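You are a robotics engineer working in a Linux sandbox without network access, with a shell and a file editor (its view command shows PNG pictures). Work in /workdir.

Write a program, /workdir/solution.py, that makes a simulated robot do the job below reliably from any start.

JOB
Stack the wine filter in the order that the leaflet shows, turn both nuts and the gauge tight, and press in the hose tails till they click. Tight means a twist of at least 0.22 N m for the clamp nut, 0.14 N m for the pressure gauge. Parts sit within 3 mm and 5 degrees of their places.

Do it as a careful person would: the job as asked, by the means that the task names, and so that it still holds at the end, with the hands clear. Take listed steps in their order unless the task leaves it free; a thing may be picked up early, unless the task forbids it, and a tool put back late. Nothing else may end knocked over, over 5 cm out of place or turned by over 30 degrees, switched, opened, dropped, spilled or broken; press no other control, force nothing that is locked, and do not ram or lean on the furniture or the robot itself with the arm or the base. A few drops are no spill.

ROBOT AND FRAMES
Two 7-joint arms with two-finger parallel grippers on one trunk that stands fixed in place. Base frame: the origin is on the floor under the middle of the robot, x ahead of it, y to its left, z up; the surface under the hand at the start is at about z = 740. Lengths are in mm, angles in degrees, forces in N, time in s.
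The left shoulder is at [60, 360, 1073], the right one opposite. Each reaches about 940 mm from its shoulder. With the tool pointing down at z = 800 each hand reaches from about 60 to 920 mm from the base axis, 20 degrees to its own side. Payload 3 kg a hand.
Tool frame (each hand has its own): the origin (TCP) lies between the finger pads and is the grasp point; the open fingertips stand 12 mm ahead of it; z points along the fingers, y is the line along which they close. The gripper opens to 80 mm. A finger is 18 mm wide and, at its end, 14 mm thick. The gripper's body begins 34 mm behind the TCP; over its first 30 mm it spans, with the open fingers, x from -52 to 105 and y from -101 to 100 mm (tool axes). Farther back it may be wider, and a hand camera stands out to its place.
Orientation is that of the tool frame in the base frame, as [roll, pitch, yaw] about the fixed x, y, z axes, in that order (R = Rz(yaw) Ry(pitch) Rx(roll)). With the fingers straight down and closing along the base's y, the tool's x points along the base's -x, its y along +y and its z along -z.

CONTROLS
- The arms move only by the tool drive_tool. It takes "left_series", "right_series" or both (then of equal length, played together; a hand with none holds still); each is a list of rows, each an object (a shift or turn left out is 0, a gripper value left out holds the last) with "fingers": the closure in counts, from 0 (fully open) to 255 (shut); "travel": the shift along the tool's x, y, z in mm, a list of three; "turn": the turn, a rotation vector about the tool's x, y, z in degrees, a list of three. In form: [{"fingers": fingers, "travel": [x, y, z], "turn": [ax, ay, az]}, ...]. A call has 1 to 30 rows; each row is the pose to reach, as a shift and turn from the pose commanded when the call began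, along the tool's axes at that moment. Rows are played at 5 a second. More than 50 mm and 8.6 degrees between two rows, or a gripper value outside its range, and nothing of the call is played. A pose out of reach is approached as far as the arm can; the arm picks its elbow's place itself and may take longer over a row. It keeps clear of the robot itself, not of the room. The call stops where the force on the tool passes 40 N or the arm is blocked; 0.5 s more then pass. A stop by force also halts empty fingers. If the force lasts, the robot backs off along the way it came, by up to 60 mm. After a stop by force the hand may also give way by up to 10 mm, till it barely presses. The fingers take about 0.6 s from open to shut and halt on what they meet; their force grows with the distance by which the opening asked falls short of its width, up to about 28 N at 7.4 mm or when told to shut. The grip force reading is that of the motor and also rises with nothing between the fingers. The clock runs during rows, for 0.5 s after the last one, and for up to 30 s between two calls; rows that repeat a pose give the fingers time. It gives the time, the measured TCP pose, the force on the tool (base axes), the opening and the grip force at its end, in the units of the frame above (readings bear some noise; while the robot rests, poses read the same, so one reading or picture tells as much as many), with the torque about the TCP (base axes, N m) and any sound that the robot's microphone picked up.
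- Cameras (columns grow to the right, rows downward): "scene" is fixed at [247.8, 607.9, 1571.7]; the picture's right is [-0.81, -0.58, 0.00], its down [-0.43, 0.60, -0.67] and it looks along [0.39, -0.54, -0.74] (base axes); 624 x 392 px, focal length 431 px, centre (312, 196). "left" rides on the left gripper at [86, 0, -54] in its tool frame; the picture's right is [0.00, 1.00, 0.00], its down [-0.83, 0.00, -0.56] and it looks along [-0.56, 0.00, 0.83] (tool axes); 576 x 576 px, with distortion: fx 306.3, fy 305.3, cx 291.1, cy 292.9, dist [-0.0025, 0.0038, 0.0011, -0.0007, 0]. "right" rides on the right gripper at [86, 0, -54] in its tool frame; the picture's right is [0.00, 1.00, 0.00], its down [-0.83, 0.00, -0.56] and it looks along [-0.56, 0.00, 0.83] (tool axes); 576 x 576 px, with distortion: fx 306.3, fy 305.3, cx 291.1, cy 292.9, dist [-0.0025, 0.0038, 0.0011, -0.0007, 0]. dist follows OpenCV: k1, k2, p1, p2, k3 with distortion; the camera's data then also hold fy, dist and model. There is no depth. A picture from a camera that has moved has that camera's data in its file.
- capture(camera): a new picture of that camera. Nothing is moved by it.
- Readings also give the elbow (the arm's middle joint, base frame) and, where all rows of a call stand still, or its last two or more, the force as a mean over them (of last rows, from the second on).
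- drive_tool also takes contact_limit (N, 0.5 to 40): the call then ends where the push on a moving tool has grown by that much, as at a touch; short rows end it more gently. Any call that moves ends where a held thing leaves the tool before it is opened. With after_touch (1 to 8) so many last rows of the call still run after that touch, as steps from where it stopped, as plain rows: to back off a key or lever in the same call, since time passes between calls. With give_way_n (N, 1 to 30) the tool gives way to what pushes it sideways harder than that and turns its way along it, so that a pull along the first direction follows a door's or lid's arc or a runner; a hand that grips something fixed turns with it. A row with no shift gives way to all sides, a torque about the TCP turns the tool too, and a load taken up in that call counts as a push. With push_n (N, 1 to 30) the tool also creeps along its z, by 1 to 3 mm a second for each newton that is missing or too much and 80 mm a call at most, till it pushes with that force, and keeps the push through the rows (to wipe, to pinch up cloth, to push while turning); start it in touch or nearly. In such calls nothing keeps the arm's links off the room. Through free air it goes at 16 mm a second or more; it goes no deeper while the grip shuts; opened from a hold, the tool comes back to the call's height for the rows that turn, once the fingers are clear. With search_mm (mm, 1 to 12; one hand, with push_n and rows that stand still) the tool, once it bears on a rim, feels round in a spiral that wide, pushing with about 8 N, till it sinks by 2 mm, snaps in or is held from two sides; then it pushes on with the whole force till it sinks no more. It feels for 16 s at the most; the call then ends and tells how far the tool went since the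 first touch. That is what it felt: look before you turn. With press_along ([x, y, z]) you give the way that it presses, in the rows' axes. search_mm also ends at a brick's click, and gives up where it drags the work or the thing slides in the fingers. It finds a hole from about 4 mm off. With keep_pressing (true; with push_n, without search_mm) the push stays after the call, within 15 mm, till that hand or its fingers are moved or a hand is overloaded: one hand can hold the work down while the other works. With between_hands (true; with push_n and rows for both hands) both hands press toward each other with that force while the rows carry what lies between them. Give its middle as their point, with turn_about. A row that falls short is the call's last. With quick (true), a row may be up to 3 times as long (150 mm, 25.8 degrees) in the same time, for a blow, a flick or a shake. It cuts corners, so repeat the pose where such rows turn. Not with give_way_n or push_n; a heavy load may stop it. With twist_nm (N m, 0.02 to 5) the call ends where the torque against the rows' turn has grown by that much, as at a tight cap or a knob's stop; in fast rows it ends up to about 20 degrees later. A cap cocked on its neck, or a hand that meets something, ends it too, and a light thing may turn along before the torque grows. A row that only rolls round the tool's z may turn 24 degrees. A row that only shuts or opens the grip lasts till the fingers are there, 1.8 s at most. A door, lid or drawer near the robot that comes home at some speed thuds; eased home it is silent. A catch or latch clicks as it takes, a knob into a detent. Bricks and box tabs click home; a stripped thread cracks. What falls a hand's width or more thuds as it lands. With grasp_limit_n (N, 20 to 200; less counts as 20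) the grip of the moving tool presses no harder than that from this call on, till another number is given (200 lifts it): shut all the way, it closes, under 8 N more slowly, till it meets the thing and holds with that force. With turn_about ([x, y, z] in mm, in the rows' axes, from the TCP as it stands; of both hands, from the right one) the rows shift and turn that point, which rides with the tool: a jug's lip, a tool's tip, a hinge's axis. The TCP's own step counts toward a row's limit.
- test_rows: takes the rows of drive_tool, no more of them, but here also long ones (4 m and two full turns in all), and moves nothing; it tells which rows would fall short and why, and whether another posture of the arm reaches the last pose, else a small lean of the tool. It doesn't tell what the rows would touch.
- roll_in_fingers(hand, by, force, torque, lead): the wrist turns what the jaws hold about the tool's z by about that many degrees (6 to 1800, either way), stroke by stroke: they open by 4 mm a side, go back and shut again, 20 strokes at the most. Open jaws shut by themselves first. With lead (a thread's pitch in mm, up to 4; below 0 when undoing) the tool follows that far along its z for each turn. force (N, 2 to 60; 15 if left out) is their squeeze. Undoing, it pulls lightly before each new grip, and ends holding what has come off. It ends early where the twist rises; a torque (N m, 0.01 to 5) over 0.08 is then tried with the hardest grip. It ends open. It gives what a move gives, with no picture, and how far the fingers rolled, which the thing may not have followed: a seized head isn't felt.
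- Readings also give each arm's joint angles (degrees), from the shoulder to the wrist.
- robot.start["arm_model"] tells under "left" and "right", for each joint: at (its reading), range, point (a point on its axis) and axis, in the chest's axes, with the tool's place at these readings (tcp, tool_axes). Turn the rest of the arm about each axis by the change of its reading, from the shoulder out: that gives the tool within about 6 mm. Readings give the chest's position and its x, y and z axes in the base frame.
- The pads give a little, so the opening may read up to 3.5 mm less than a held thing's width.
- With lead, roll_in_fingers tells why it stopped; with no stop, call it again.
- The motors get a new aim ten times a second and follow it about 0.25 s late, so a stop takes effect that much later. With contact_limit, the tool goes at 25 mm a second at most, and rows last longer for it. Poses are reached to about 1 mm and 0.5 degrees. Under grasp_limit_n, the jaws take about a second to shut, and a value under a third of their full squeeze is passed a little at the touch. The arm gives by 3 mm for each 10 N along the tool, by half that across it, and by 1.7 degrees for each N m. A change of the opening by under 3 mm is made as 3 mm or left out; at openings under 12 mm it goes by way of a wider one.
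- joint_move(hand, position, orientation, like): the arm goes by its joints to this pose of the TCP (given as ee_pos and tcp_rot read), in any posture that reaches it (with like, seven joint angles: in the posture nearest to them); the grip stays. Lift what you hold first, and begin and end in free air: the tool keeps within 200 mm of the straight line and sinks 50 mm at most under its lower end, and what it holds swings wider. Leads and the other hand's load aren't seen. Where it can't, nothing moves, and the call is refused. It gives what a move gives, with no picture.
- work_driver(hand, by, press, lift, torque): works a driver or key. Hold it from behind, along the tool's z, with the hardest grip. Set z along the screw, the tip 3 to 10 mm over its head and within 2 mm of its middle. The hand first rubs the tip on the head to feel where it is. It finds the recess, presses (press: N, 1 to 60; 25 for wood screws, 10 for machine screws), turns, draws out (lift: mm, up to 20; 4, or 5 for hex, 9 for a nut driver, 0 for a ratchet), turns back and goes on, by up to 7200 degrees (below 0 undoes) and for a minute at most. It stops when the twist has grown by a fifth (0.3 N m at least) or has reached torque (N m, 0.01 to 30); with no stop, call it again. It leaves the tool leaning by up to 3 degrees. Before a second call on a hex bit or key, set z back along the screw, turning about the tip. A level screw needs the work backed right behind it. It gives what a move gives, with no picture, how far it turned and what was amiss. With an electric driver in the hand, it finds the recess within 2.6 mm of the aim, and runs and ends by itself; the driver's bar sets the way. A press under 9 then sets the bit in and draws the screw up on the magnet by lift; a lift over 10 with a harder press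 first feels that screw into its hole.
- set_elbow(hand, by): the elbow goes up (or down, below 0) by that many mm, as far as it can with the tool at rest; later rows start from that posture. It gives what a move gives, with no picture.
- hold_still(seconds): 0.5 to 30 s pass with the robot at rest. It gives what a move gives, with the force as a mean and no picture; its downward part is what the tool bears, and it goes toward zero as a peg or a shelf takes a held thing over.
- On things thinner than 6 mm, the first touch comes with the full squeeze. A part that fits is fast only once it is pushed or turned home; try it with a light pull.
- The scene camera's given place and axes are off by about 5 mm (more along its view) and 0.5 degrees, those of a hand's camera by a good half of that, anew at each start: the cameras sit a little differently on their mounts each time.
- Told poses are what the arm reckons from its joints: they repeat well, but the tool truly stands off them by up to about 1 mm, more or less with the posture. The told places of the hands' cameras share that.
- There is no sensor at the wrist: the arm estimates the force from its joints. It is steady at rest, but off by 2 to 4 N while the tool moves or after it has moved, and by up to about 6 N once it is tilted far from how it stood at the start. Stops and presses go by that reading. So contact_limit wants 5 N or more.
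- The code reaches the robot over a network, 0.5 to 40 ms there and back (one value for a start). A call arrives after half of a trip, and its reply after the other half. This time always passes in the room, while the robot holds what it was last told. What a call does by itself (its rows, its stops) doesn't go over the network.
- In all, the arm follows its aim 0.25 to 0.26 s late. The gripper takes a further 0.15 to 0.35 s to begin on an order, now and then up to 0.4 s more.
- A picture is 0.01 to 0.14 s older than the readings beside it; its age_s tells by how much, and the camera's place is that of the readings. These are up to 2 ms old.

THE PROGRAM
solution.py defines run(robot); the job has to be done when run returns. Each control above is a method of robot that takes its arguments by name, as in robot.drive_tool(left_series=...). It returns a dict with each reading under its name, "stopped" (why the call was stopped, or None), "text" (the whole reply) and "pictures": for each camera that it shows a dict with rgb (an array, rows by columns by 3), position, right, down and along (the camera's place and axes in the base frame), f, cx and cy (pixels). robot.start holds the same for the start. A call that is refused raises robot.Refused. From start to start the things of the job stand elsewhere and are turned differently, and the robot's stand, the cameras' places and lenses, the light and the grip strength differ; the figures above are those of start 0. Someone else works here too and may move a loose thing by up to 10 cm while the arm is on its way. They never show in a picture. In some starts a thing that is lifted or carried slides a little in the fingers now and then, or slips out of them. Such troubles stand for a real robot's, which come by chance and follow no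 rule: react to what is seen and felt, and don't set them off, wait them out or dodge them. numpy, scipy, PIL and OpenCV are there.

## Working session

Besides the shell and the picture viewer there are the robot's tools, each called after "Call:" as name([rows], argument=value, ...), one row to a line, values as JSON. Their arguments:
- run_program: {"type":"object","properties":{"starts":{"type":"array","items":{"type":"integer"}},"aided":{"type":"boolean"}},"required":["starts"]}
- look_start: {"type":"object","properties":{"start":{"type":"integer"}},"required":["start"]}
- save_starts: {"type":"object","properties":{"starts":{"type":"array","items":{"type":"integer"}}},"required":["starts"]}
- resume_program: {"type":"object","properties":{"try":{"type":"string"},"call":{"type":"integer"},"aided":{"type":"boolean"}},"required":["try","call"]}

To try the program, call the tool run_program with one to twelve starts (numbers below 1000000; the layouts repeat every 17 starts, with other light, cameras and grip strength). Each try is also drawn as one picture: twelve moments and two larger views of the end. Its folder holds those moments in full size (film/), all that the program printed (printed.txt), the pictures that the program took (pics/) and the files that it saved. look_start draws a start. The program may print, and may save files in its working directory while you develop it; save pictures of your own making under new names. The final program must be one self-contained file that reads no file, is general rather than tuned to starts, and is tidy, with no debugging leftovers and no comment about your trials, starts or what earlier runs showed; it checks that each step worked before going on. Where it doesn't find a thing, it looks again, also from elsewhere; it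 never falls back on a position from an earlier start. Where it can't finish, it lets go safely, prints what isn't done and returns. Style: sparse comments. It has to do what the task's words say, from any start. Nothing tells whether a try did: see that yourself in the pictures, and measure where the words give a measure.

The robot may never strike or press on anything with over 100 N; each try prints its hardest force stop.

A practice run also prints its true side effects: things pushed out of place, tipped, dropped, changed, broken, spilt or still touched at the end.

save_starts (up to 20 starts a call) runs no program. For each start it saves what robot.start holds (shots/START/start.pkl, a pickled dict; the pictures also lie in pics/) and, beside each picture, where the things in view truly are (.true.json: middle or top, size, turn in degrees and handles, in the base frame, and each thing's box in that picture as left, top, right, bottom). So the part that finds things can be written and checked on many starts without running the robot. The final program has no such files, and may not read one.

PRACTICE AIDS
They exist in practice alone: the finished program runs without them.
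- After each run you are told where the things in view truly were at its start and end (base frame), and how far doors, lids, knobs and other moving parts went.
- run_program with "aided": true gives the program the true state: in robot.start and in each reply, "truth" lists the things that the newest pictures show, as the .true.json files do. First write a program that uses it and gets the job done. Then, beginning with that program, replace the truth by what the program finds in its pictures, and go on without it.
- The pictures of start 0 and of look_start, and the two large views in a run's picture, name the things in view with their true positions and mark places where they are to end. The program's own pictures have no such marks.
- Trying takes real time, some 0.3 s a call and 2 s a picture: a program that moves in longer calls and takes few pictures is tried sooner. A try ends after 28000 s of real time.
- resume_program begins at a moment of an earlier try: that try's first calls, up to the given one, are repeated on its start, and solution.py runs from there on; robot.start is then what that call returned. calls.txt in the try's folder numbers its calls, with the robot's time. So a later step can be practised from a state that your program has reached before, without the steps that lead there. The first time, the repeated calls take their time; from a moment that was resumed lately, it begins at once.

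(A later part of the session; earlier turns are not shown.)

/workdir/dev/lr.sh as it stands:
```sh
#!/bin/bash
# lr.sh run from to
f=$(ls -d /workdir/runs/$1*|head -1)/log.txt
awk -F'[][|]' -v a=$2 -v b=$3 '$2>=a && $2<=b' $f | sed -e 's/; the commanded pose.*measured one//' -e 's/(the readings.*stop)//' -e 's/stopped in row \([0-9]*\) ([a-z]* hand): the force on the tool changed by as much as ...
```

Call:
run_program(starts=[230,231,232,233,234,235,236,237,238,239])

```text
start 230: the program ran to its end; ended at 1393 s after 567 calls; force stops 9, the hardest at 40 N; side effects: none; picture: runs/033_start230/film.png
truly, at the start (base frame, mm): white filter disc middle [595.0, -287.0, 759.0], turned -90.0 degrees; blue filter plate middle [648.0, 382.0, 747.0], turned -5.0 degrees; white filter disc middle [670.0, -252.0, 759.0], turned -96.0 degrees; yellow filter plate middle [684.0, 200.0, 747.0], turned -176.0 degrees; black filter disc middle [601.0, -355.0, 759.0], turned -90.0 degrees; blue filter plate middle [674.0, 282.0, 747.0], turned -3.0 degrees; brown filter disc middle [601.0, -215.0, 759.0], turned -90.0 degrees; yellow filter plate middle [667.0, 579.0, 747.0], turned -143.0 degrees; brown filter disc middle [664.0, -320.0, 759.0], turned -90.0 degrees; head plate middle [547.0, -137.0, 753.0], turned -180.0 degrees; spacer middle [742.0, -69.0, 748.0], turned 126.0 degrees; spacer middle [864.0, -227.0, 748.0], turned -6.0 degrees; clamp nut middle [414.0, -79.0, 750.0], turned 71.0 degrees; clamp nut middle [678.0, -416.0, 750.0], turned 81.0 degrees; pressure gauge middle [749.0, -453.0, 759.0], turned 168.0 degrees; red hose tail middle [940.0, -272.0, 751.0], turned -57.0 degrees
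truly, at the end (base frame, mm): white filter disc middle [483.0, 19.0, 757.0], turned -85.0 degrees; blue filter plate middle [663.0, 50.0, 779.0], turned -90.0 degrees; yellow filter plate middle [684.0, 200.0, 747.0], turned -176.0 degrees; black filter disc middle [601.0, -355.0, 759.0], turned -90.0 degrees; blue filter plate middle [489.0, 25.0, 747.0], turned -175.0 degrees; brown filter disc middle [601.0, -215.0, 759.0], turned -90.0 degrees; yellow filter plate middle [667.0, 579.0, 747.0], turned -143.0 degrees; brown filter disc middle [664.0, -320.0, 759.0], turned -90.0 degrees; head plate middle [547.0, -137.0, 753.0], turned -180.0 degrees; spacer middle [742.0, -69.0, 748.0], turned 126.0 degrees; spacer middle [864.0, -227.0, 748.0], turned -6.0 degrees; clamp nut middle [414.0, -79.0, 750.0], turned 71.0 degrees; clamp nut middle [678.0, -416.0, 750.0], turned 81.0 degrees; pressure gauge middle [749.0, -453.0, 759.0], turned 168.0 degrees; red hose tail middle [940.0, -272.0, 751.0], turned -57.0 degrees; green hose tail middle [428.0, -214.0, 751.0], turned 90.0 degrees
Setback: the fingers missed the blue plate.
Setback: the left arm fell short.
Setback: the left arm fell short.
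Setback: the fingers missed the blue plate.
Setback: test drop of the white disc.
Setback: the fingers met something over the white disc.
Setback: the white disc doesn't lie as expected.
Setback: the white disc doesn't lie as expected.
Setback: the fingers met something over the white disc.
Setback: the arms can't reach the white disc.
Setback: the white disc doesn't lie as expected.
Setback: the white disc doesn't lie as expected.
Setback: the white disc doesn't lie as expected.
Setback: the white disc doesn't lie as expected.
Setback: the white disc doesn't lie as expected.
Setback: the white disc doesn't lie as expected.
Giving up: there were too many setbacks.

Not done: white disc, yellow plate, black disc, blue plate, brown disc, yellow plate, brown disc, head plate

start 231: the program ran to its end; ended at 1053 s after 640 calls; force stops 2, the hardest at 40 N; side effects: none; picture: runs/033_start231/film.png
truly, at the start (base frame, mm): white filter disc middle [551.0, -335.0, 759.0], turned -90.0 degrees; blue filter plate middle [800.0, 367.0, 747.0], turned 154.0 degrees; white filter disc middle [617.0, -299.0, 759.0], turned -89.0 degrees; yellow filter plate middle [767.0, 132.0, 747.0], turned 111.0 degrees; black filter disc middle [551.0, -405.0, 759.0], turned -90.0 degrees; blue filter plate middle [484.0, 271.0, 747.0], turned 116.0 degrees; brown filter disc middle [547.0, -264.0, 759.0], turned -87.0 degrees; yellow filter plate middle [559.0, 492.0, 747.0], turned -36.0 degrees; brown filter disc middle [616.0, -377.0, 759.0], turned -92.0 degrees; head plate middle [416.0, -77.0, 753.0], turned 107.0 degrees; spacer middle [800.0, -407.0, 748.0], turned -78.0 degrees; spacer middle [708.0, -391.0, 753.0], turned 19.0 degrees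; clamp nut middle [784.0, -511.0, 750.0], turned -79.0 degrees; clamp nut middle [455.0, -446.0, 750.0], turned -178.0 degrees; pressure gauge middle [656.0, -154.0, 759.0], turned 5.0 degrees; red hose tail middle [557.0, -171.0, 751.0], turned 31.0 degrees
truly, at the end (base frame, mm): blue filter plate middle [613.0, 0.0, 809.0], turned 90.0 degrees; yellow filter plate middle [614.0, 0.0, 824.0], turned -90.0 degrees; blue filter plate middle [613.0, 0.0, 779.0], turned 90.0 degrees; brown filter disc middle [613.0, 0.0, 829.0], turned -72.0 degrees; yellow filter plate middle [613.0, 0.0, 794.0], turned -90.0 degrees; head plate middle [490.0, 60.0, 753.0], turned 69.0 degrees; spacer middle [800.0, -407.0, 748.0], turned -78.0 degrees; spacer middle [708.0, -391.0, 753.0], turned 19.0 degrees; clamp nut middle [784.0, -511.0, 750.0], turned -79.0 degrees; clamp nut middle [455.0, -446.0, 750.0], turned -178.0 degrees; pressure gauge middle [656.0, -154.0, 759.0], turned 5.0 degrees; red hose tail middle [557.0, -171.0, 751.0], turned 31.0 degrees; green hose tail middle [641.0, -472.0, 751.0], turned -56.0 degrees
Setback: test drop of the white disc.
Setback: test drop of the blue plate.
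Setback: the left arm was stopped: stopped in row 24 (left hand): the held thing left the tool; the commanded pose is now the measured one.
Setback: test drop of the black disc.
Setback: the black disc can't be put on in this grip.
Setback: the right arm was stopped: stopped in row 5 (right hand): the force on the tool passed its limit at 40 N (the readings are from after the stop); the commanded pose is now the measured one.
Setback: the yellow plate doesn't lie as expected.
Setback: the fingers missed the yellow plate.
Setback: the yellow plate doesn't lie as expected.
Setback: the yellow plate doesn't lie as expected.
Setback: test drop of the head plate.
Setback: the fingers missed the head plate.
Setback: the fingers missed the head plate.
Setback: the fingers missed the head plate.
Giving up: too many calls.
~~~~~~~^^^^^^^^^^^^^^^^^^^^^^^^^^^^^^^^^^^
  File "solution.py", line 1023, in move
    stopped = self.drive(self.path(*goals) + [goals[-1]] * wait, **how)
  File "solution.py", line 1007, in drive
    stopped = self.call("drive_tool", **{f"{self.side}_series": rows}, **how)["stopped"]
              ~~~~~~~~~^^^^^^^^^^^^^^^^^^^^^^^^^^^^^^^^^^^^^^^^^^^^^^^^^^^^^^
  File "solution.py", line 943, in call
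    trace(self, control, arguments, reply)  #D
    ~~~~~^^^^^^^^^^^^^^^^^^^^^^^^^^^^^^^^^
  File "solution.py", line 2090, in trace
    if _N['calls'] in (640,): raise RuntimeError("too many calls")
                              ^^^^^^^^^^^^^^^^^^^^^^^^^^^^^^^^^^^^
RuntimeError: too many calls

Not done: head plate

start 232: the program ran to its end; ended at 1176 s after 642 calls; force stops 0; side effects: none; picture: runs/033_start232/film.png
truly, at the start (base frame, mm): white filter disc middle [551.0, -185.0, 759.0], turned -90.0 degrees; blue filter plate middle [824.0, 492.0, 747.0], turned 1.0 degrees; white filter disc middle [614.0, -150.0, 759.0], turned -90.0 degrees; yellow filter plate middle [727.0, 299.0, 747.0], turned -179.0 degrees; black filter disc middle [551.0, -255.0, 759.0], turned -90.0 degrees; blue filter plate middle [538.0, 439.0, 747.0], turned -1.0 degrees; brown filter disc middle [549.0, -115.0, 759.0], turned -89.0 degrees; yellow filter plate middle [574.0, 667.0, 747.0], turned -70.0 degrees; brown filter disc middle [614.0, -220.0, 759.0], turned -90.0 degrees; head plate middle [381.0, 12.0, 753.0], turned -94.0 degrees; spacer middle [810.0, -354.0, 748.0], turned 47.0 degrees; spacer middle [521.0, -24.0, 748.0], turned 31.0 degrees; clamp nut middle [890.0, -171.0, 750.0], turned -53.0 degrees; clamp nut middle [826.0, -279.0, 750.0], turned -26.0 degrees; pressure gauge middle [547.0, -345.0, 759.0], turned 69.0 degrees; red hose tail middle [632.0, -351.0, 751.0], turned -78.0 degrees
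truly, at the end (base frame, mm): blue filter plate middle [613.0, 150.0, 779.0], turned -90.0 degrees; yellow filter plate middle [515.0, 101.0, 771.0], turned 178.0 degrees; blue filter plate middle [613.0, 151.0, 809.0], turned 90.0 degrees; brown filter disc middle [613.0, 150.0, 814.0], turned -37.0 degrees; yellow filter plate middle [613.0, 150.0, 794.0], turned -90.0 degrees; brown filter disc middle [614.0, -220.0, 759.0], turned -90.0 degrees; head plate middle [381.0, 12.0, 753.0], turned -94.0 degrees; spacer middle [810.0, -354.0, 748.0], turned 47.0 degrees; spacer middle [521.0, -24.0, 748.0], turned 31.0 degrees; clamp nut middle [890.0, -171.0, 750.0], turned -53.0 degrees; clamp nut middle [826.0, -279.0, 750.0], turned -26.0 degrees; pressure gauge middle [547.0, -345.0, 759.0], turned 69.0 degrees; red hose tail middle [632.0, -351.0, 751.0], turned -78.0 degrees
Setback: test drop of the white disc.
Setback: the white disc has moved.
Setback: test drop of the yellow plate.
Setback: the fingers missed the blue plate.
Setback: the fingers missed the blue plate.
Setback: the fingers missed the blue plate.
Setback: the fingers missed the blue plate.
Setback: the fingers missed the blue plate.
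Setback: the fingers missed the blue plate.
Setback: the arms can't reach the blue plate.
Setback: the arms can't reach the blue plate.
Setback: the blue plate doesn't lie as expected.
Setback: test drop of the brown disc.
Giving up: too many calls.
^^^^^^^^^^^^^^^^^^^^^^^^^^^^^^^^^^^^^^^^^^
  File "solution.py", line 1023, in move
    stopped = self.drive(self.path(*goals) + [goals[-1]] * wait, **how)
  File "solution.py", line 1007, in drive
    stopped = self.call("drive_tool", **{f"{self.side}_series": rows}, **how)["stopped"]
              ~~~~~~~~~^^^^^^^^^^^^^^^^^^^^^^^^^^^^^^^^^^^^^^^^^^^^^^^^^^^^^^
  File "solution.py", line 943, in call
    trace(self, control, arguments, reply)  #D
    ~~~~~^^^^^^^^^^^^^^^^^^^^^^^^^^^^^^^^^
  File "solution.py", line 2090, in trace
    if _N['calls'] in (640,): raise RuntimeError("too many calls")
                              ^^^^^^^^^^^^^^^^^^^^^^^^^^^^^^^^^^^^
RuntimeError: too many calls

Not done: brown disc, yellow plate, brown disc, head plate

start 233: the program ran to its end; ended at 1202 s after 649 calls; force stops 0; side effects: none; picture: runs/033_start233/film.png
truly, at the start (base frame, mm): white filter disc middle [551.0, -235.0, 759.0], turned -90.0 degrees; blue filter plate middle [790.0, 528.0, 747.0], turned -150.0 degrees; white filter disc middle [616.0, -203.0, 759.0], turned -88.0 degrees; yellow filter plate middle [729.0, 212.0, 747.0], turned -94.0 degrees; black filter disc middle [548.0, -301.0, 759.0], turned -91.0 degrees; blue filter plate middle [591.0, 328.0, 747.0], turned -57.0 degrees; brown filter disc middle [544.0, -157.0, 759.0], turned -87.0 degrees; yellow filter plate middle [520.0, 567.0, 747.0], turned 55.0 degrees; brown filter disc middle [620.0, -272.0,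 759.0], turned -87.0 degrees; head plate middle [417.0, -148.0, 753.0], turned -69.0 degrees; spacer middle [748.0, -396.0, 748.0], turned 118.0 degrees; spacer middle [566.0, -58.0, 748.0], turned 156.0 degrees; clamp nut middle [903.0, -246.0, 750.0], turned 168.0 degrees; clamp nut middle [838.0, -254.0, 750.0], turned 165.0 degrees; pressure gauge middle [613.0, -407.0, 759.0], turned -86.0 degrees; red hose tail middle [472.0, -361.0, 751.0], turned 174.0 degrees
truly, at the end (base frame, mm): blue filter plate middle [613.0, 100.0, 779.0], turned 90.0 degrees; yellow filter plate middle [613.0, 100.0, 824.0], turned -90.0 degrees; blue filter plate middle [613.0, 100.0, 809.0], turned -90.0 degrees; yellow filter plate middle [613.0, 100.0, 794.0], turned 90.0 degrees; brown filter disc middle [399.0, 40.0, 742.0], turned -82.0 degrees; head plate middle [417.0, -148.0, 753.0], turned -69.0 degrees; spacer middle [748.0, -396.0, 748.0], turned 118.0 degrees; spacer middle [566.0, -58.0, 748.0], turned 156.0 degrees; clamp nut middle [903.0, -246.0, 750.0], turned 168.0 degrees; clamp nut middle [838.0, -254.0, 750.0], turned 165.0 degrees; pressure gauge middle [613.0, -407.0, 759.0], turned -86.0 degrees; red hose tail middle [472.0, -361.0, 751.0], turned 174.0 degrees; green hose tail middle [755.0, -113.0, 751.0], turned -32.0 degrees
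Setback: test drop of the white disc.
Setback: the yellow plate doesn't lie as expected.
Setback: something is in the way of the yellow plate.
Setback: the yellow plate has moved.
Setback: the yellow plate doesn't lie as expected.
Setback: the blue plate doesn't lie as expected.
Setback: the fingers missed the blue plate.
Setback: the blue plate doesn't lie as expected.
Setback: the arms can't reach the blue plate.
Setback: the blue plate doesn't lie as expected.
Setback: the blue plate doesn't lie as expected.
Setback: the brown disc doesn't lie as expected.
Setback: the brown disc doesn't lie as expected.
Setback: test drop of the brown disc.
Setback: the left arm was stopped: stopped in row 21 (left hand): the held thing left the tool; the commanded pose is now the measured one.
Giving up: too many calls.
  ~~~~~~~~~^^^^^^^^^^^^^^^^^^^^^^^^^^^^^^^
  File "solution.py", line 1023, in move
    stopped = self.drive(self.path(*goals) + [goals[-1]] * wait, **how)
  File "solution.py", line 1007, in drive
    stopped = self.call("drive_tool", **{f"{self.side}_series": rows}, **how)["stopped"]
              ~~~~~~~~~^^^^^^^^^^^^^^^^^^^^^^^^^^^^^^^^^^^^^^^^^^^^^^^^^^^^^^
  File "solution.py", line 943, in call
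    trace(self, control, arguments, reply)  #D
    ~~~~~^^^^^^^^^^^^^^^^^^^^^^^^^^^^^^^^^
  File "solution.py", line 2090, in trace
    if _N['calls'] in (640,): raise RuntimeError("too many calls")
                              ^^^^^^^^^^^^^^^^^^^^^^^^^^^^^^^^^^^^
RuntimeError: too many calls

Not done: brown disc, head plate

start 234: the program ran to its end; ended at 1427 s after 642 calls; force stops 1, the hardest at 40 N; side effects: none; picture: runs/033_start234/film.png
truly, at the start (base frame, mm): white filter disc middle [551.0, -235.0, 759.0], turned -90.0 degrees; blue filter plate middle [658.0, 429.0, 747.0], turned -1.0 degrees; white filter disc middle [622.0, -196.0, 759.0], turned -95.0 degrees; yellow filter plate middle [597.0, 265.0, 747.0], turned -7.0 degrees; black filter disc middle [551.0, -305.0, 759.0], turned -90.0 degrees; blue filter plate middle [613.0, 351.0, 747.0], turned 2.0 degrees; brown filter disc middle [549.0, -172.0, 759.0], turned -90.0 degrees; yellow filter plate middle [543.0, 562.0, 747.0], turned 148.0 degrees; brown filter disc middle [614.0, -270.0, 759.0], turned -90.0 degrees; head plate middle [557.0, -58.0, 753.0], turned 3.0 degrees; spacer middle [650.0, -347.0, 751.0], turned -112.0 degrees; spacer middle [458.0, -215.0, 748.0], turned -90.0 degrees; clamp nut middle [430.0, -67.0, 750.0], turned 157.0 degrees; clamp nut middle [591.0, -447.0, 750.0], turned -5.0 degrees; pressure gauge middle [828.0, -345.0, 759.0], turned 55.0 degrees; red hose tail middle [816.0, -82.0, 751.0], turned -27.0 degrees
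truly, at the end (base frame, mm): blue filter plate middle [420.0, 172.0, 747.0], turned -7.0 degrees; yellow filter plate middle [614.0, 100.0, 794.0], turned -90.0 degrees; black filter disc middle [613.0, 101.0, 799.0], turned -110.0 degrees; blue filter plate middle [613.0, 100.0, 779.0], turned -90.0 degrees; brown filter disc middle [549.0, -172.0, 759.0], turned -90.0 degrees; yellow filter plate middle [445.0, 36.0, 747.0], turned 120.0 degrees; brown filter disc middle [614.0, -270.0, 759.0], turned -90.0 degrees; head plate middle [557.0, -58.0, 753.0], turned 3.0 degrees; spacer middle [650.0, -347.0, 751.0], turned -112.0 degrees; spacer middle [458.0, -215.0, 748.0], turned -90.0 degrees; clamp nut middle [430.0, -67.0, 750.0], turned 157.0 degrees; clamp nut middle [591.0, -447.0, 750.0], turned -5.0 degrees; pressure gauge middle [828.0, -345.0, 759.0], turned 55.0 degrees; red hose tail middle [816.0, -82.0, 751.0], turned -27.0 degrees; green hose tail middle [684.0, -427.0, 751.0], turned 147.0 degrees
Setback: test drop of the blue plate.
Setback: test drop of the yellow plate.
Setback: the yellow plate doesn't lie as expected.
Setback: test drop of the black disc.
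Setback: the arms can't reach the black disc.
Setback: the fingers met something over the blue plate.
Setback: the fingers met something over the blue plate.
Setback: the fingers missed the blue plate.
Setback: the left arm fell short.
Setback: the arms can't reach the blue plate.
Setback: the fingers missed the blue plate.
Setback: the arms can't reach the blue plate.
Setback: the arms can't reach the blue plate.
Giving up: too many calls.
^^^^^^^^^^^^^^^^^^^^^^^^^^^^^^^^^^^^^^^^^^
  File "solution.py", line 1023, in move
    stopped = self.drive(self.path(*goals) + [goals[-1]] * wait, **how)
  File "solution.py", line 1007, in drive
    stopped = self.call("drive_tool", **{f"{self.side}_series": rows}, **how)["stopped"]
              ~~~~~~~~~^^^^^^^^^^^^^^^^^^^^^^^^^^^^^^^^^^^^^^^^^^^^^^^^^^^^^^
  File "solution.py", line 943, in call
    trace(self, control, arguments, reply)  #D
    ~~~~~^^^^^^^^^^^^^^^^^^^^^^^^^^^^^^^^^
  File "solution.py", line 2090, in trace
    if _N['calls'] in (640,): raise RuntimeError("too many calls")
                              ^^^^^^^^^^^^^^^^^^^^^^^^^^^^^^^^^^^^
RuntimeError: too many calls

Not done: blue plate, brown disc, yellow plate, brown disc, head plate

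start 235: the program ran to its end; ended at 1056 s after 558 calls; force stops 1, the hardest at 40 N; side effects: none; picture: runs/033_start235/film.png
truly, at the start (base frame, mm): white filter disc middle [546.0, -130.0, 759.0], turned -95.0 degrees; blue filter plate middle [639.0, 552.0, 747.0], turned -3.0 degrees; white filter disc middle [614.0, -100.0, 759.0], turned -90.0 degrees; yellow filter plate middle [434.0, 191.0, 747.0], turned 100.0 degrees; black filter disc middle [551.0, -205.0, 759.0], turned -90.0 degrees; blue filter plate middle [692.0, 407.0, 747.0], turned -36.0 degrees; brown filter disc middle [551.0, -65.0, 759.0], turned -90.0 degrees; yellow filter plate middle [703.0, 718.0, 747.0], turned 75.0 degrees; brown filter disc middle [614.0, -170.0, 759.0], turned -90.0 degrees; head plate middle [585.0, 46.0, 753.0], turned -4.0 degrees; spacer middle [460.0, 41.0, 748.0], turned 122.0 degrees; spacer middle [378.0, -221.0, 748.0], turned 159.0 degrees; clamp nut middle [759.0, 147.0, 750.0], turned 149.0 degrees; clamp nut middle [655.0, -273.0, 750.0], turned -81.0 degrees; pressure gauge middle [758.0, -4.0, 759.0], turned -112.0 degrees; red hose tail middle [697.0, 44.0, 751.0], turned 100.0 degrees
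truly, at the end (base frame, mm): blue filter plate middle [613.0, 200.0, 809.0], turned -90.0 degrees; yellow filter plate middle [613.0, 200.0, 794.0], turned 90.0 degrees; blue filter plate middle [613.0, 200.0, 779.0], turned -90.0 degrees; yellow filter plate middle [614.0, 200.0, 824.0], turned 90.0 degrees; head plate middle [613.0, 200.0, 845.0], turned 90.0 degrees; spacer middle [460.0, 41.0, 748.0], turned 122.0 degrees; spacer middle [378.0, -221.0, 748.0], turned 159.0 degrees; clamp nut middle [759.0, 147.0, 750.0], turned 149.0 degrees; clamp nut middle [655.0, -273.0, 750.0], turned -81.0 degrees; pressure gauge middle [758.0, -4.0, 759.0], turned -112.0 degrees; red hose tail middle [697.0, 44.0, 751.0], turned 100.0 degrees
Setback: the yellow plate doesn't lie as expected.
Setback: test drop of the black disc.
Setback: there is no way to get at the black disc.
Setback: there is no way to get at the black disc.
Setback: there is no way to get at the black disc.
Setback: the left arm was stopped: stopped in row 5 (left hand): the held thing left the tool; the commanded pose is now the measured one.
Setback: the yellow plate doesn't lie as expected.
Setback: the yellow plate doesn't lie as expected.
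Setback: test drop of the yellow plate.
Setback: test drop of the head plate.
The filter is assembled.

start 236: the program ran to its end; ended at 1015 s after 642 calls; force stops 1, the hardest at 40 N; side effects: none; picture: runs/033_start236/film.png
truly, at the start (base frame, mm): white filter disc middle [551.0, -135.0, 759.0], turned -90.0 degrees; blue filter plate middle [551.0, 538.0, 747.0], turned 0.0 degrees; white filter disc middle [614.0, -100.0, 759.0], turned -90.0 degrees; yellow filter plate middle [414.0, 300.0, 747.0], turned -120.0 degrees; black filter disc middle [551.0, -205.0, 759.0], turned -90.0 degrees; blue filter plate middle [574.0, 391.0, 747.0], turned 31.0 degrees; brown filter disc middle [551.0, -65.0, 759.0], turned -90.0 degrees; yellow filter plate middle [447.0, 673.0, 747.0], turned 112.0 degrees; brown filter disc middle [614.0, -170.0, 759.0], turned -90.0 degrees; head plate middle [621.0, 34.0, 753.0], turned -3.0 degrees; spacer middle [481.0, 132.0, 748.0], turned -61.0 degrees; spacer middle [372.0, 145.0, 748.0], turned 147.0 degrees; clamp nut middle [813.0, -189.0, 750.0], turned -83.0 degrees; clamp nut middle [708.0, -299.0, 750.0], turned -122.0 degrees; pressure gauge middle [741.0, 219.0, 759.0], turned 79.0 degrees; red hose tail middle [737.0, 138.0, 751.0], turned -49.0 degrees
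truly, at the end (base frame, mm): blue filter plate middle [613.0, 200.0, 809.0], turned -90.0 degrees; yellow filter plate middle [614.0, 200.0, 794.0], turned -90.0 degrees; blue filter plate middle [613.0, 200.0, 779.0], turned -90.0 degrees; brown filter disc middle [613.0, 200.0, 834.0], turned -41.0 degrees; yellow filter plate middle [614.0, 200.0, 824.0], turned -90.0 degrees; head plate middle [591.0, 32.0, 753.0], turned -5.0 degrees; spacer middle [481.0, 132.0, 748.0], turned -61.0 degrees; spacer middle [372.0, 145.0, 748.0], turned 147.0 degrees; clamp nut middle [813.0, -189.0, 750.0], turned -83.0 degrees; clamp nut middle [708.0, -299.0, 750.0], turned -122.0 degrees; pressure gauge middle [741.0, 219.0, 759.0], turned 79.0 degrees; red hose tail middle [737.0, 138.0, 751.0], turned -49.0 degrees; green hose tail middle [797.0, 14.0, 751.0], turned -170.0 degrees
Setback: test drop of the blue plate.
Setback: test drop of the white disc.
Setback: test drop of the blue plate.
Setback: the left arm was stopped: stopped in row 28 (left hand): the held thing left the tool; the commanded pose is now the measured one.
Setback: test drop of the brown disc.
Setback: the brown disc doesn't lie as expected.
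Setback: the brown disc doesn't go home.
Setback: the brown disc doesn't go home.
Setback: the brown disc doesn't go home.
Setback: the brown disc doesn't go home.
Giving up: too many calls.
fted(self.T, -d * up) for d in depths[1:]], contact_limit=limit)
           ~~~~~~~~~~^^^^^^^^^^^^^^^^^^^^^^^^^^^^^^^^^^^^^^^^^^^^^^^^^^^^^^^^^^^^^^^^^^^^^
  File "solution.py", line 1007, in drive
    stopped = self.call("drive_tool", **{f"{self.side}_series": rows}, **how)["stopped"]
              ~~~~~~~~~^^^^^^^^^^^^^^^^^^^^^^^^^^^^^^^^^^^^^^^^^^^^^^^^^^^^^^
  File "solution.py", line 943, in call
    trace(self, control, arguments, reply)  #D
    ~~~~~^^^^^^^^^^^^^^^^^^^^^^^^^^^^^^^^^
  File "solution.py", line 2090, in trace
    if _N['calls'] in (640,): raise RuntimeError("too many calls")
                              ^^^^^^^^^^^^^^^^^^^^^^^^^^^^^^^^^^^^
RuntimeError: too many calls

Not done: brown disc, head plate

start 237: the program ran to its end; ended at 818 s after 446 calls; force stops 0; side effects: none; picture: runs/033_start237/film.png
truly, at the start (base frame, mm): white filter disc middle [551.0, -285.0, 759.0], turned -90.0 degrees; blue filter plate middle [651.0, 517.0, 747.0], turned 147.0 degrees; white filter disc middle [618.0, -243.0, 759.0], turned -96.0 degrees; yellow filter plate middle [638.0, 219.0, 747.0], turned -180.0 degrees; black filter disc middle [551.0, -355.0, 759.0], turned -90.0 degrees; blue filter plate middle [677.0, 320.0, 747.0], turned -17.0 degrees; brown filter disc middle [554.0, -209.0, 759.0], turned -89.0 degrees; yellow filter plate middle [517.0, 385.0, 747.0], turned 93.0 degrees; brown filter disc middle [617.0, -326.0, 759.0], turned -87.0 degrees; head plate middle [615.0, -102.0, 753.0], turned 9.0 degrees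; spacer middle [699.0, -497.0, 748.0], turned 128.0 degrees; spacer middle [716.0, 126.0, 748.0], turned -102.0 degrees; clamp nut middle [810.0, -162.0, 750.0], turned 149.0 degrees; clamp nut middle [926.0, -219.0, 750.0], turned -91.0 degrees; pressure gauge middle [773.0, -431.0, 759.0], turned 132.0 degrees; red hose tail middle [817.0, -338.0, 751.0], turned 42.0 degrees
truly, at the end (base frame, mm): blue filter plate middle [613.0, 50.0, 779.0], turned 90.0 degrees; yellow filter plate middle [613.0, 50.0, 794.0], turned 90.0 degrees; black filter disc middle [614.0, 50.0, 799.0], turned -60.0 degrees; blue filter plate middle [369.0, 143.0, 747.0], turned 150.0 degrees; brown filter disc middle [554.0, -209.0, 759.0], turned -89.0 degrees; yellow filter plate middle [517.0, 385.0, 747.0], turned 93.0 degrees; brown filter disc middle [617.0, -326.0, 759.0], turned -87.0 degrees; head plate middle [615.0, -102.0, 753.0], turned 9.0 degrees; spacer middle [699.0, -497.0, 748.0], turned 128.0 degrees; spacer middle [716.0, 126.0, 748.0], turned -102.0 degrees; clamp nut middle [810.0, -162.0, 750.0], turned 149.0 degrees; clamp nut middle [926.0, -219.0, 750.0], turned -91.0 degrees; pressure gauge middle [773.0, -431.0, 759.0], turned 132.0 degrees; red hose tail middle [817.0, -338.0, 751.0], turned 42.0 degrees; green hose tail middle [368.0, -152.0, 751.0], turned -103.0 degrees
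Setback: the blue plate doesn't lie as expected.
Setback: the fingers missed the blue plate.
Setback: the blue plate doesn't lie as expected.
Setback: the fingers missed the blue plate.
Setback: the blue plate doesn't lie as expected.
Setback: the fingers missed the blue plate.
Setback: the blue plate doesn't lie as expected.
Setback: the fingers missed the blue plate.
Setback: the blue plate doesn't lie as expected.
Setback: the right arm was stopped: stopped in row 24 (right hand): the held thing left the tool; the commanded pose is now the measured one.
Setback: the blue plate doesn't lie as expected.
Setback: the fingers missed the blue plate.
Giving up: there were too many setbacks.

Not done: blue plate, brown disc, yellow plate, brown disc, head plate

start 238: the program ran to its end; ended at 1258 s after 641 calls; force stops 0; side effects: none; picture: runs/033_start238/film.png
truly, at the start (base frame, mm): white filter disc middle [601.0, -385.0, 759.0], turned -90.0 degrees; blue filter plate middle [548.0, 311.0, 747.0], turned 15.0 degrees; white filter disc middle [664.0, -350.0, 759.0], turned -90.0 degrees; yellow filter plate middle [762.0, 24.0, 747.0], turned -90.0 degrees; black filter disc middle [601.0, -455.0, 759.0], turned -90.0 degrees; blue filter plate middle [542.0, 131.0, 747.0], turned 38.0 degrees; brown filter disc middle [601.0, -315.0, 759.0], turned -90.0 degrees; yellow filter plate middle [731.0, 376.0, 747.0], turned -104.0 degrees; brown filter disc middle [664.0, -420.0, 759.0], turned -90.0 degrees; head plate middle [796.0, -181.0, 753.0], turned -95.0 degrees; spacer middle [742.0, -420.0, 753.0], turned -162.0 degrees; spacer middle [854.0, -355.0, 748.0], turned 146.0 degrees; clamp nut middle [616.0, -611.0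, 750.0], turned 69.0 degrees; clamp nut middle [508.0, -421.0, 750.0], turned -66.0 degrees; pressure gauge middle [746.0, -517.0, 760.0], turned 180.0 degrees; red hose tail middle [520.0, -287.0, 751.0], turned 16.0 degrees
truly, at the end (base frame, mm): blue filter plate middle [663.0, -50.0, 809.0], turned -90.0 degrees; yellow filter plate middle [42.0, 189.0, 53.0], turned -169.0 degrees; blue filter plate middle [662.0, -50.0, 779.0], turned 90.0 degrees; brown filter disc middle [601.0, -315.0, 759.0], turned -90.0 degrees; yellow filter plate middle [663.0, -50.0, 794.0], turned -90.0 degrees; brown filter disc middle [664.0, -50.0, 814.0], turned -93.0 degrees; head plate middle [796.0, -181.0, 753.0], turned -95.0 degrees; spacer middle [742.0, -420.0, 753.0], turned -162.0 degrees; spacer middle [854.0, -355.0, 748.0], turned 146.0 degrees; clamp nut middle [616.0, -611.0, 750.0], turned 69.0 degrees; clamp nut middle [508.0, -421.0, 750.0], turned -66.0 degrees; pressure gauge middle [746.0, -517.0, 760.0], turned 180.0 degrees; red hose tail middle [520.0, -287.0, 751.0], turned 16.0 degrees; green hose tail middle [859.0, -481.0, 751.0], turned 108.0 degrees
Setback: the blue plate has moved.
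Setback: test drop of the blue plate.
Setback: test drop of the yellow plate.
Setback: the fingers met something over the yellow plate.
Setback: the yellow plate doesn't lie as expected.
Setback: the blue plate doesn't lie as expected.
Setback: the blue plate isn't in the fingers as it should be.
Setback: the blue plate doesn't lie as expected.
Setback: the blue plate doesn't lie as expected.
Setback: test drop of the yellow plate.
Setback: the yellow plate doesn't lie as expected.
Setback: the fingers missed the yellow plate.
Setback: the right arm was stopped: stopped in row 26 (right hand): the held thing left the tool; the commanded pose is now the measured one.
Setback: the left arm fell short.
Giving up: too many calls.
ch(*way_points[1:]):
                               ~~~~~~~~~~~~~^^^^^^^^^^^^^^^^^
  File "solution.py", line 1064, in can_reach
    return "every row is in reach" in self.call("test_rows", **{f"{self.side}_series": self.rows(self.T, poses)})["text"]
                                      ~~~~~~~~~^^^^^^^^^^^^^^^^^^^^^^^^^^^^^^^^^^^^^^^^^^^^^^^^^^^^^^^^^^^^^^^^^^
  File "solution.py", line 943, in call
    trace(self, control, arguments, reply)  #D
    ~~~~~^^^^^^^^^^^^^^^^^^^^^^^^^^^^^^^^^
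  File "solution.py", line 2090, in trace
    if _N['calls'] in (640,): raise RuntimeError("too many calls")
                              ^^^^^^^^^^^^^^^^^^^^^^^^^^^^^^^^^^^^
RuntimeError: too many calls

Not done: yellow plate, brown disc, head plate

start 239: the program ran to its end; ended at 2514 s after 642 calls; force stops 0; side effects: none; picture: runs/033_start239/film.png
truly, at the start (base frame, mm): white filter disc middle [551.0, -135.0, 759.0], turned -90.0 degrees; blue filter plate middle [405.0, 272.0, 747.0], turned 82.0 degrees; white filter disc middle [614.0, -100.0, 759.0], turned -90.0 degrees; yellow filter plate middle [682.0, 350.0, 747.0], turned -6.0 degrees; black filter disc middle [547.0, -204.0, 759.0], turned -95.0 degrees; blue filter plate middle [693.0, 482.0, 747.0], turned 93.0 degrees; brown filter disc middle [551.0, -69.0, 759.0], turned -89.0 degrees; yellow filter plate middle [493.0, 444.0, 747.0], turned 38.0 degrees; brown filter disc middle [614.0, -170.0, 759.0], turned -90.0 degrees; head plate middle [445.0, 42.0, 753.0], turned -4.0 degrees; spacer middle [716.0, 273.0, 748.0], turned -46.0 degrees; spacer middle [889.0, -91.0, 748.0], turned -2.0 degrees; clamp nut middle [770.0, 127.0, 750.0], turned -85.0 degrees; clamp nut middle [741.0, 25.0, 750.0], turned -103.0 degrees; pressure gauge middle [710.0, 128.0, 759.0], turned -42.0 degrees; red hose tail middle [604.0, -349.0, 751.0], turned -47.0 degrees
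truly, at the end (base frame, mm): blue filter plate middle [613.0, 200.0, 779.0], turned 90.0 degrees; white filter disc middle [612.0, 200.0, 784.0], turned -54.0 degrees; yellow filter plate middle [568.0, 68.0, 747.0], turned -10.0 degrees; black filter disc middle [547.0, -204.0, 759.0], turned -95.0 degrees; blue filter plate middle [448.0, 469.0, 757.0], turned 80.0 degrees; yellow filter plate middle [493.0, 444.0, 747.0], turned 38.0 degrees; brown filter disc middle [614.0, -170.0, 759.0], turned -90.0 degrees; head plate middle [445.0, 42.0, 753.0], turned -4.0 degrees; spacer middle [716.0, 273.0, 748.0], turned -46.0 degrees; spacer middle [889.0, -91.0, 748.0], turned -2.0 degrees; clamp nut middle [770.0, 127.0, 750.0], turned -85.0 degrees; clamp nut middle [741.0, 25.0, 750.0], turned -103.0 degrees; pressure gauge middle [710.0, 128.0, 759.0], turned -42.0 degrees; red hose tail middle [604.0, -349.0, 751.0], turned -47.0 degrees
Setback: test drop of the blue plate.
Setback: the right arm was stopped: stopped in row 7 (right hand): the held thing left the tool; the commanded pose is now the measured one.
Setback: test drop of the yellow plate.
Setback: the arms can't reach the yellow plate.
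Setback: the arms can't reach the yellow plate.
Setback: the arms can't reach the yellow plate.
Setback: the arms can't reach the yellow plate.
Setback: the arms can't reach the yellow plate.
Setback: the arms can't reach the yellow plate.
Setback: the arms can't reach the yellow plate.
Setback: the arms can't reach the yellow plate.
Giving up: too many calls.
ch(*way_points[1:]):
                               ~~~~~~~~~~~~~^^^^^^^^^^^^^^^^^
  File "solution.py", line 1064, in can_reach
    return "every row is in reach" in self.call("test_rows", **{f"{self.side}_series": self.rows(self.T, poses)})["text"]
                                      ~~~~~~~~~^^^^^^^^^^^^^^^^^^^^^^^^^^^^^^^^^^^^^^^^^^^^^^^^^^^^^^^^^^^^^^^^^^
  File "solution.py", line 943, in call
    trace(self, control, arguments, reply)  #D
    ~~~~~^^^^^^^^^^^^^^^^^^^^^^^^^^^^^^^^^
  File "solution.py", line 2090, in trace
    if _N['calls'] in (640,): raise RuntimeError("too many calls")
                              ^^^^^^^^^^^^^^^^^^^^^^^^^^^^^^^^^^^^
RuntimeError: too many calls

Not done: yellow plate, black disc, blue plate, brown disc, yellow plate, brown disc, head plate
```

```bash
cd /workdir; cat > dev/ls.sh <<'E'
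#!/bin/bash
# ls.sh run from to : plans and setbacks only
f=$(ls -d /workdir/runs/$1*|head -1)/log.txt
awk -F'[][|]' -v a=${2:-0} -v b=${3:-9999} '$2>=a && $2<=b' $f | grep -E "PLAN|SETBACK|DROPPED|PRETEND|sized|in hand|checkpoint" | sed -E -e "s/\{'width': ([0-9.]+).*'opening': [0-9.]+\}/w\1/" -e 's/\[0\. 0\. 1\.\]//' -e 's/stopover None//' -e 's/([0-9])\.[0-9]+([] ])/\1\2/g' -e 's/  +/ /g' -e 's/; the commanded.*//' | cut -c1-${4:-170}
E
chmod +x dev/ls.sh; dev/ls.sh 033_start237 200 | head -60
```

```text
[203|318] in hand [-2 0 3] [-0 -5 0] 0 0.31
[207|324] PLAN blue plate 11 right [400. 0. 754]y74.8l[0. 0.] w58 None [613 49 816]y74.5l[ 0 -0] 
[212|333] SETBACK the blue plate doesn't lie as expected
[220|350] PLAN blue plate 93 right [402 75 756]y89.0l[-44 0 ] w33 None [416 171 866]y120.0l[59 34 ] stopover [403 194 810]r[-67 39 104]
[228|373] sized blue plate [400 13 747] slope 178 [0 0]
[232|379] SETBACK the fingers missed the blue plate
[249|411] PLAN blue plate 10 left [398 -45 754 ]y-79.9l[0. 0.] w58 None [613 49 816]y-75.1l[-0 -0] 
[254|429] SETBACK the blue plate doesn't lie as expected
[261|439] PLAN blue plate 96 left [404 15 756]y84.9l[-44 4] w33 None [430 177 865]y-150.0l[-34 60] stopover [405 163 810]r[ 83 22 -128]
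[267|452] sized blue plate [398 -46 747] slope 179 [0 0]
[271|458] SETBACK the fingers missed the blue plate
[285|478] PLAN blue plate 10 left [410 -94 754 ]y-97.9l[0. 0.] w58 None [612 49 816]y-105.3l[0. 0] 
[289|494] SETBACK the blue plate doesn't lie as expected
[297|509] PLAN blue plate 96 right [401 -33 756]y97.2l[-44 -5] w33 None [383 91 866]y60.0l[ 59 -34] stopover [396 114 810]r[-34 59 52]
[302|521] PLAN blue plate 110 left [ 417 -156 756]y-82.8l[44 5] w33 None [416 148 866]y-120.0l[-59 34] stopover [403 125 810]r[ 67 39 -104]
[308|534] sized blue plate [410. -94 747] slope 177 [0 0]
[313|540] SETBACK the fingers missed the blue plate
[327|560] PLAN blue plate 156 left [409 -82 763 ]y-150.0l[0. 0.] w0 [49 49 0. ] [458 -32 763 ]y-150.0l[0. 0.] 
[334|580] SETBACK the blue plate doesn't lie as expected
[341|592] PLAN blue plate 124 left [402 -20 755]y96.3l[-48 -5] w33 None [416 148 866]y-120.0l[-56 32] stopover [403 125 810]r[ 67 39 -104]
[347|606] sized blue plate [409 -82 747] slope 179 [0 0]
[351|612] SETBACK the fingers missed the blue plate
[365|630] PLAN blue plate 13 left [410 -94 754 ]y-98.8l[0. 0.] w58 None [612 49 816]y-105.2l[ 0 -0] 
[369|646] SETBACK the blue plate doesn't lie as expected
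[376|661] PLAN blue plate 156 left [410 -92 769]y-150.0l[0. 0.] w0 [35. 60 0. ] [445 -31 769]y-150.0l[0. 0.] 
[385|687] PLAN blue plate 101 right [451 -95 756]y-83.8l[44 4 ] w33 None [428 143 866]y150.0l[34 59] stopover [405 156 810]r[-83 22 128]
[392|709] sized blue plate [446 -34 747] slope 177 [0 0]
[400|724] SETBACK the right arm was stopped: stopped in row 24 (right hand): the held thing left the tool
[416|760] PLAN blue plate 10 right [375 139 754 ]y134.8l[0. 0.] w58 None [613 49 816]y74.6l[ 0 -0] 
[420|766] SETBACK the blue plate doesn't lie as expected
[429|786] PLAN blue plate 96 right [322 170 756]y150.1l[-22 -38] w33 None [400. -33. 866]y90.0l[68 0. ] stopover [400. -6 810]r[-51 51 79. ]
[433|796] PLAN blue plate 97 left [429 108 756]y-29.9l[22 38] w33 None [400. 34 865 ]y-90.0l[-69 -0. ] stopover [400. 6 810]r[ 51 51 -79. ]
[439|807] sized blue plate [375 139 747] slope 178 [0 0]
[443|813] SETBACK the fingers missed the blue plate
```

```bash
cd /workdir; dev/lr.sh 033_start237 196 233 190 | grep -v "^\[[0-9|]*\] [a-z]* [a-z]* \[" | head -50; for r in runs/033_*; do grep -B3 "fingers missed" $r/log.txt | grep " drive 1 255 " | sed -E 's/.*\] y?//; s/.* w ([0-9.]+) .*/\1/' | tr '\n' ' '; echo; done; grep -h -A6 "sized.*slope 17" runs/033_*/log.txt | grep " drive 1 255 " | sed -E 's/.*l\[([^]]*)\].* w ([0-9.]+) .*/\2/' | tr '\n' ' '
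```

```text
[196|306] . l drive 3 {'contact_limit': 8} [618.7 338.7 755.8]y162.7l[-13.35 -42.87] F [-1. 0.2 -0.4] w 51.50 0.00 q [ -5 35 6 122 155 22 9] 
[197|307] . l drive 1 255 [618.7 338.7 755.8]y162.8l[-13.28 -42.89] F [-0.9 0.2 -0.4] w 33.10 36.90 q [ -5 35 6 122 155 22 9] 
[198|307] . l test_ 21 [618.7 338.7 755.8]y162.8l[-13.28 -42.89] F [-0.9 0.2 -0.4] w 33.10 36.90 q [ -5 35 6 122 155 22 9] {'left hand would fall short': 'row 17, 18, 19, 20, 21 (row 17: joi
[199|313] . l drive 28 [ 398.7 518.7 1059.3]y0.4l[-0.1 -0.3] F [ 0.6 -0.9 -1.6] w 33.10 36.90 q [-31 -30 6 150 4 60 -28] 
[200|314] . l joint 1 {'position': [400.0, 520.0, 1060.0], 'like': [-25.20112364547507, -30.0, 0.0, 140.0, 0.0, 70.0, -25.201123645475064], 'orientation': [180.0, 0.0, 180.0]} [ 399.9 519.9 
[201|314] . l test_ 19 [ 399.9 519.9 1060.1]y-0.1l[ 0.3 -0. ] F [-0.4 -0.8 -2.3] w 33.10 36.60 q [-31 -30 6 150 3 60 -28] {'every row is in reach': ''}
[202|318] . l drive 22 [400.3 32.6 903.6]y-89.7l[-69.3 -0.22] F [ 1. -2.3 -1.1] w 32.80 37.60 q [ 28 7 0 150 108 60 -157] 
[204|320] . l drive 3 [400.6 31.6 880.5]y-90.4l[-63. 0.44] F [ 0.4 -2. -0.7] w 32.80 36.90 q [ 29 10 1 148 107 54 -156] 
[205|322] . l drive 10 {'contact_limit': 7} [400.6 31.5 864.9]y-90.5l[-63.1 0.56] F [-0.6 -1. 0.9] w 32.80 36.80 q [ 29 12 1 147 109 55 -159] 
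[206|324] . l drive 1 124 [400.5 31.5 864.9]y-90.5l[-63.1 0.56] F [-0.6 -1.2 0.3] w 40.70 0.10 q [ 29 12 1 147 109 54 -159] 
[207|324] . l drive 2 [400.7 31.6 914.6]y-90.3l[-63. 0.47] F [ 1.7 -1.1 -0.7] w 40.70 0.10 q [ 29 4 2 150 104 52 -151] 
[207|324] PLAN blue plate 11.43 right [400. 0. 754.5]y74.8l[0. 0.] {'width': 58.0, 'lift': 0.0, 'gap': 9.0, 'skew': 0.0, 'short': 0.0, 'aside': 0.0, 'opening': 76.0} [0. 0. 1.] None [613.23 
[208|329] . l drive 18 [ 399. 519.2 1060.7]y0.1l[ 0.1 -0.1] F [-0.9 -0.6 -0.4] w 40.70 0.10 q [-28 -30 3 150 2 60 -26] 
[209|329] . r test_ 16 [ 397.3 -518.3 1060.3]y-0.1l[ 0.1 -0.1] F [-0.9 -1.2 1.4] w 54.70 0.00 q [-36 -31 11 150 6 60 -30] {'every row is in reach': ''}
[210|329] . r test_ 15 [ 397.3 -518.3 1060.3]y-0.1l[ 0.1 -0.1] F [-0.9 -1.2 1.4] w 54.70 0.00 q [-36 -31 11 150 6 60 -30] {'every row is in reach': ''}
[211|333] . r drive 17 13 [400.7 -0.5 867.2]y74.8l[-0.22 -0.04] F [-1.4 -1.6 0.3] w 75.60 0.00 q [ 2 16 42 138 -21 32 -13] 
[212|333] SETBACK the blue plate doesn't lie as expected
[213|338] . r drive 2 [401.5 -1. 955. ]y74.8l[-0.03 -0.1 ] F [-1.1 -1.2 0.2] w 75.60 0.00 q [ -4 1 50 137 -1 43 -27] 
[214|342] . r drive 14 [ 399.1 -519.4 1062. ]y0.1l[-0.3 -0. ] F [-1.5 0.4 0.3] w 75.60 0.10 q [-38 -31 12 150 7 60 -31] 
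[215|342] . r test_ 16 [ 399.1 -519.4 1062. ]y0.1l[-0.3 -0. ] F [-1.5 0.4 0.3] w 75.60 0.10 q [-38 -31 12 150 7 60 -31] {'every row is in reach': ''}
[216|346] . r drive 19 0 [598.3 49.2 919.2]y-0.4l[ 0.03 -9.9 ] F [-0.5 -0.5 1.8] w 79.60 0.00 q [ 1 37 42 102 -41 48 64] 
[217|346] base [613.36 49.36 740.1 ]r[ 0.04 -0.02 -0.21] moved [ 0.12 0.03 -0.03] [0.85] 193.20
[217|346] placed blue plate [ 0.07 -0.25 75.96] [-1.02 0.78 -0.16] [0. 0. 0. 0.] 0.00 through 0.38 [0.]
[217|346] absent brown disc 0.00 through 0.16 [0.]
[218|346] . r test_ 10 [598.3 49.2 919.2]y-0.4l[ 0.03 -9.9 ] F [-0.5 -0.5 1.8] w 79.60 0.00 q [ 1 37 42 102 -41 48 64] {'every row is in reach': ''}
[219|350] . r drive 13 0 [605.1 34.3 918. ]y60.1l[ 8.76 -5.03] F [-0.9 -1.4 0.9] w 79.60 0.00 q [-14 44 56 104 -44 46 1] 
[220|350] base [613.47 49.04 740.27]r[ 0.04 0.03 -0.25] moved [ 0.11 -0.32 0.17] [0.8] 182.70
[220|350] placed blue plate [ 0.11 0.05 76.37] [ 0.26 -0.21 0.04] [0. 0. 0. 0.] 0.00 through 0.97 [0.]
[220|350] absent brown disc 0.00 through 0.13 [0.]
[220|350] PLAN blue plate 93.64 right [402.36 75.41 756.05]y89.0l[-44.99 0.8 ] {'width': 33.0, 'lift': 0.0, 'gap': 9.0, 'skew': 0.0, 'short': 0.0, 'aside': 0.0, 'opening': 51.0} [0. 0. 1.] N
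[221|358] . r drive 15 [ 401. -519.8 1060.9]y0.3l[ 0.2 -0.1] F [ 1.4 -0.1 1.3] w 79.60 0.10 q [-142 54 126 146 -42 76 10] 
[222|363] . r joint 1 {'position': [400.0, -520.0, 1060.0], 'like': [-25.20112364547507, -30.0, 0.0, 140.0, 0.0, 70.0, -25.201123645475064], 'orientation': [180.0, 0.0, 180.0]} [ 399.9 -520.
[223|363] . r test_ 23 [ 399.9 -520. 1060.5]y0.0l[ 0. -0.] F [1.7 0.3 0.4] w 79.60 0.10 q [-30 -30 4 150 3 60 -27] {'every row is in reach': ''}
[224|363] . r test_ 17 [ 399.9 -520. 1060.5]y0.0l[ 0. -0.] F [1.7 0.3 0.4] w 79.60 0.10 q [-30 -30 4 150 3 60 -27] {'every row is in reach': ''}
[225|368] . r drive 19 92 [402.1 75.2 870.8]y88.9l[-44.89 0.72] F [ 1.5 -0.5 1.3] w 50.80 0.20 q [ 24 51 46 89 -46 103 -6] 
[227|373] . r drive 4 92 [402. 75.1 797.7]y89.0l[-45.09 0.9 ] F [-0.7 -1.6 1.2] w 50.80 0.10 q [ 27 58 42 87 -49 98 -4] 
[228|373] sized blue plate [400.72 13.16 747.42] slope 178.20 [0.88 0.87]
[228|373] laid [400.72 13.16 747.42] [0.88 0.87]
[229|374] . r drive 2 [401.8 75.5 780. ]y88.9l[-45.09 1.01] F [-0.5 -3.5 0.5] w 50.80 0.00 q [ 28 60 41 86 -49 97 -4] 
[230|376] . r drive 3 {'contact_limit': 8} [401.4 75.5 756.1]y89.0l[-45.09 0.9 ] F [-1.5 -2.5 1.5] w 50.80 0.10 q [ 28 63 41 85 -51 96 -3] 
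[231|378] . r drive 1 255 [401.5 75.6 756.4]y89.3l[-45.1 0.66] F [-1.2 -0.7 0.9] w 0.00 28.90 q [ 28 63 41 85 -51 96 -3] 
[232|379] . r drive 1 92 [401.5 75.6 756.4]y89.3l[-45.1 0.66] F [-1.1 -0.7 0.8] w 50.80 0.00 q [ 28 63 41 85 -51 96 -3] 
[232|379] SETBACK the fingers missed the blue plate
[233|380] . r drive 3 [402. 74.4 870.4]y89.0l[-44.89 0.78] F [ 0.4 -0.6 1.3] w 50.80 0.00 q [ 24 51 46 89 -46 103 -6] 
    
      stopped in row 1 (left hand): the force on the tool passed its limit at 40 N (the readings are from after the stop); the commanded pose is now the measured one  
            
  
    


          
  

25.40 27.10 33.70 32.90 32.90 0.00 32.90 28.30 22.00 0.00 0.00 0.00 23.10 32.90 33.00 32.40 33.00 0.00 33.00 0.00 0.00 33.00 32.80 33.10 0.00 0.00 26.30 27.00 33.10 28.40 26.60 31.80 
```

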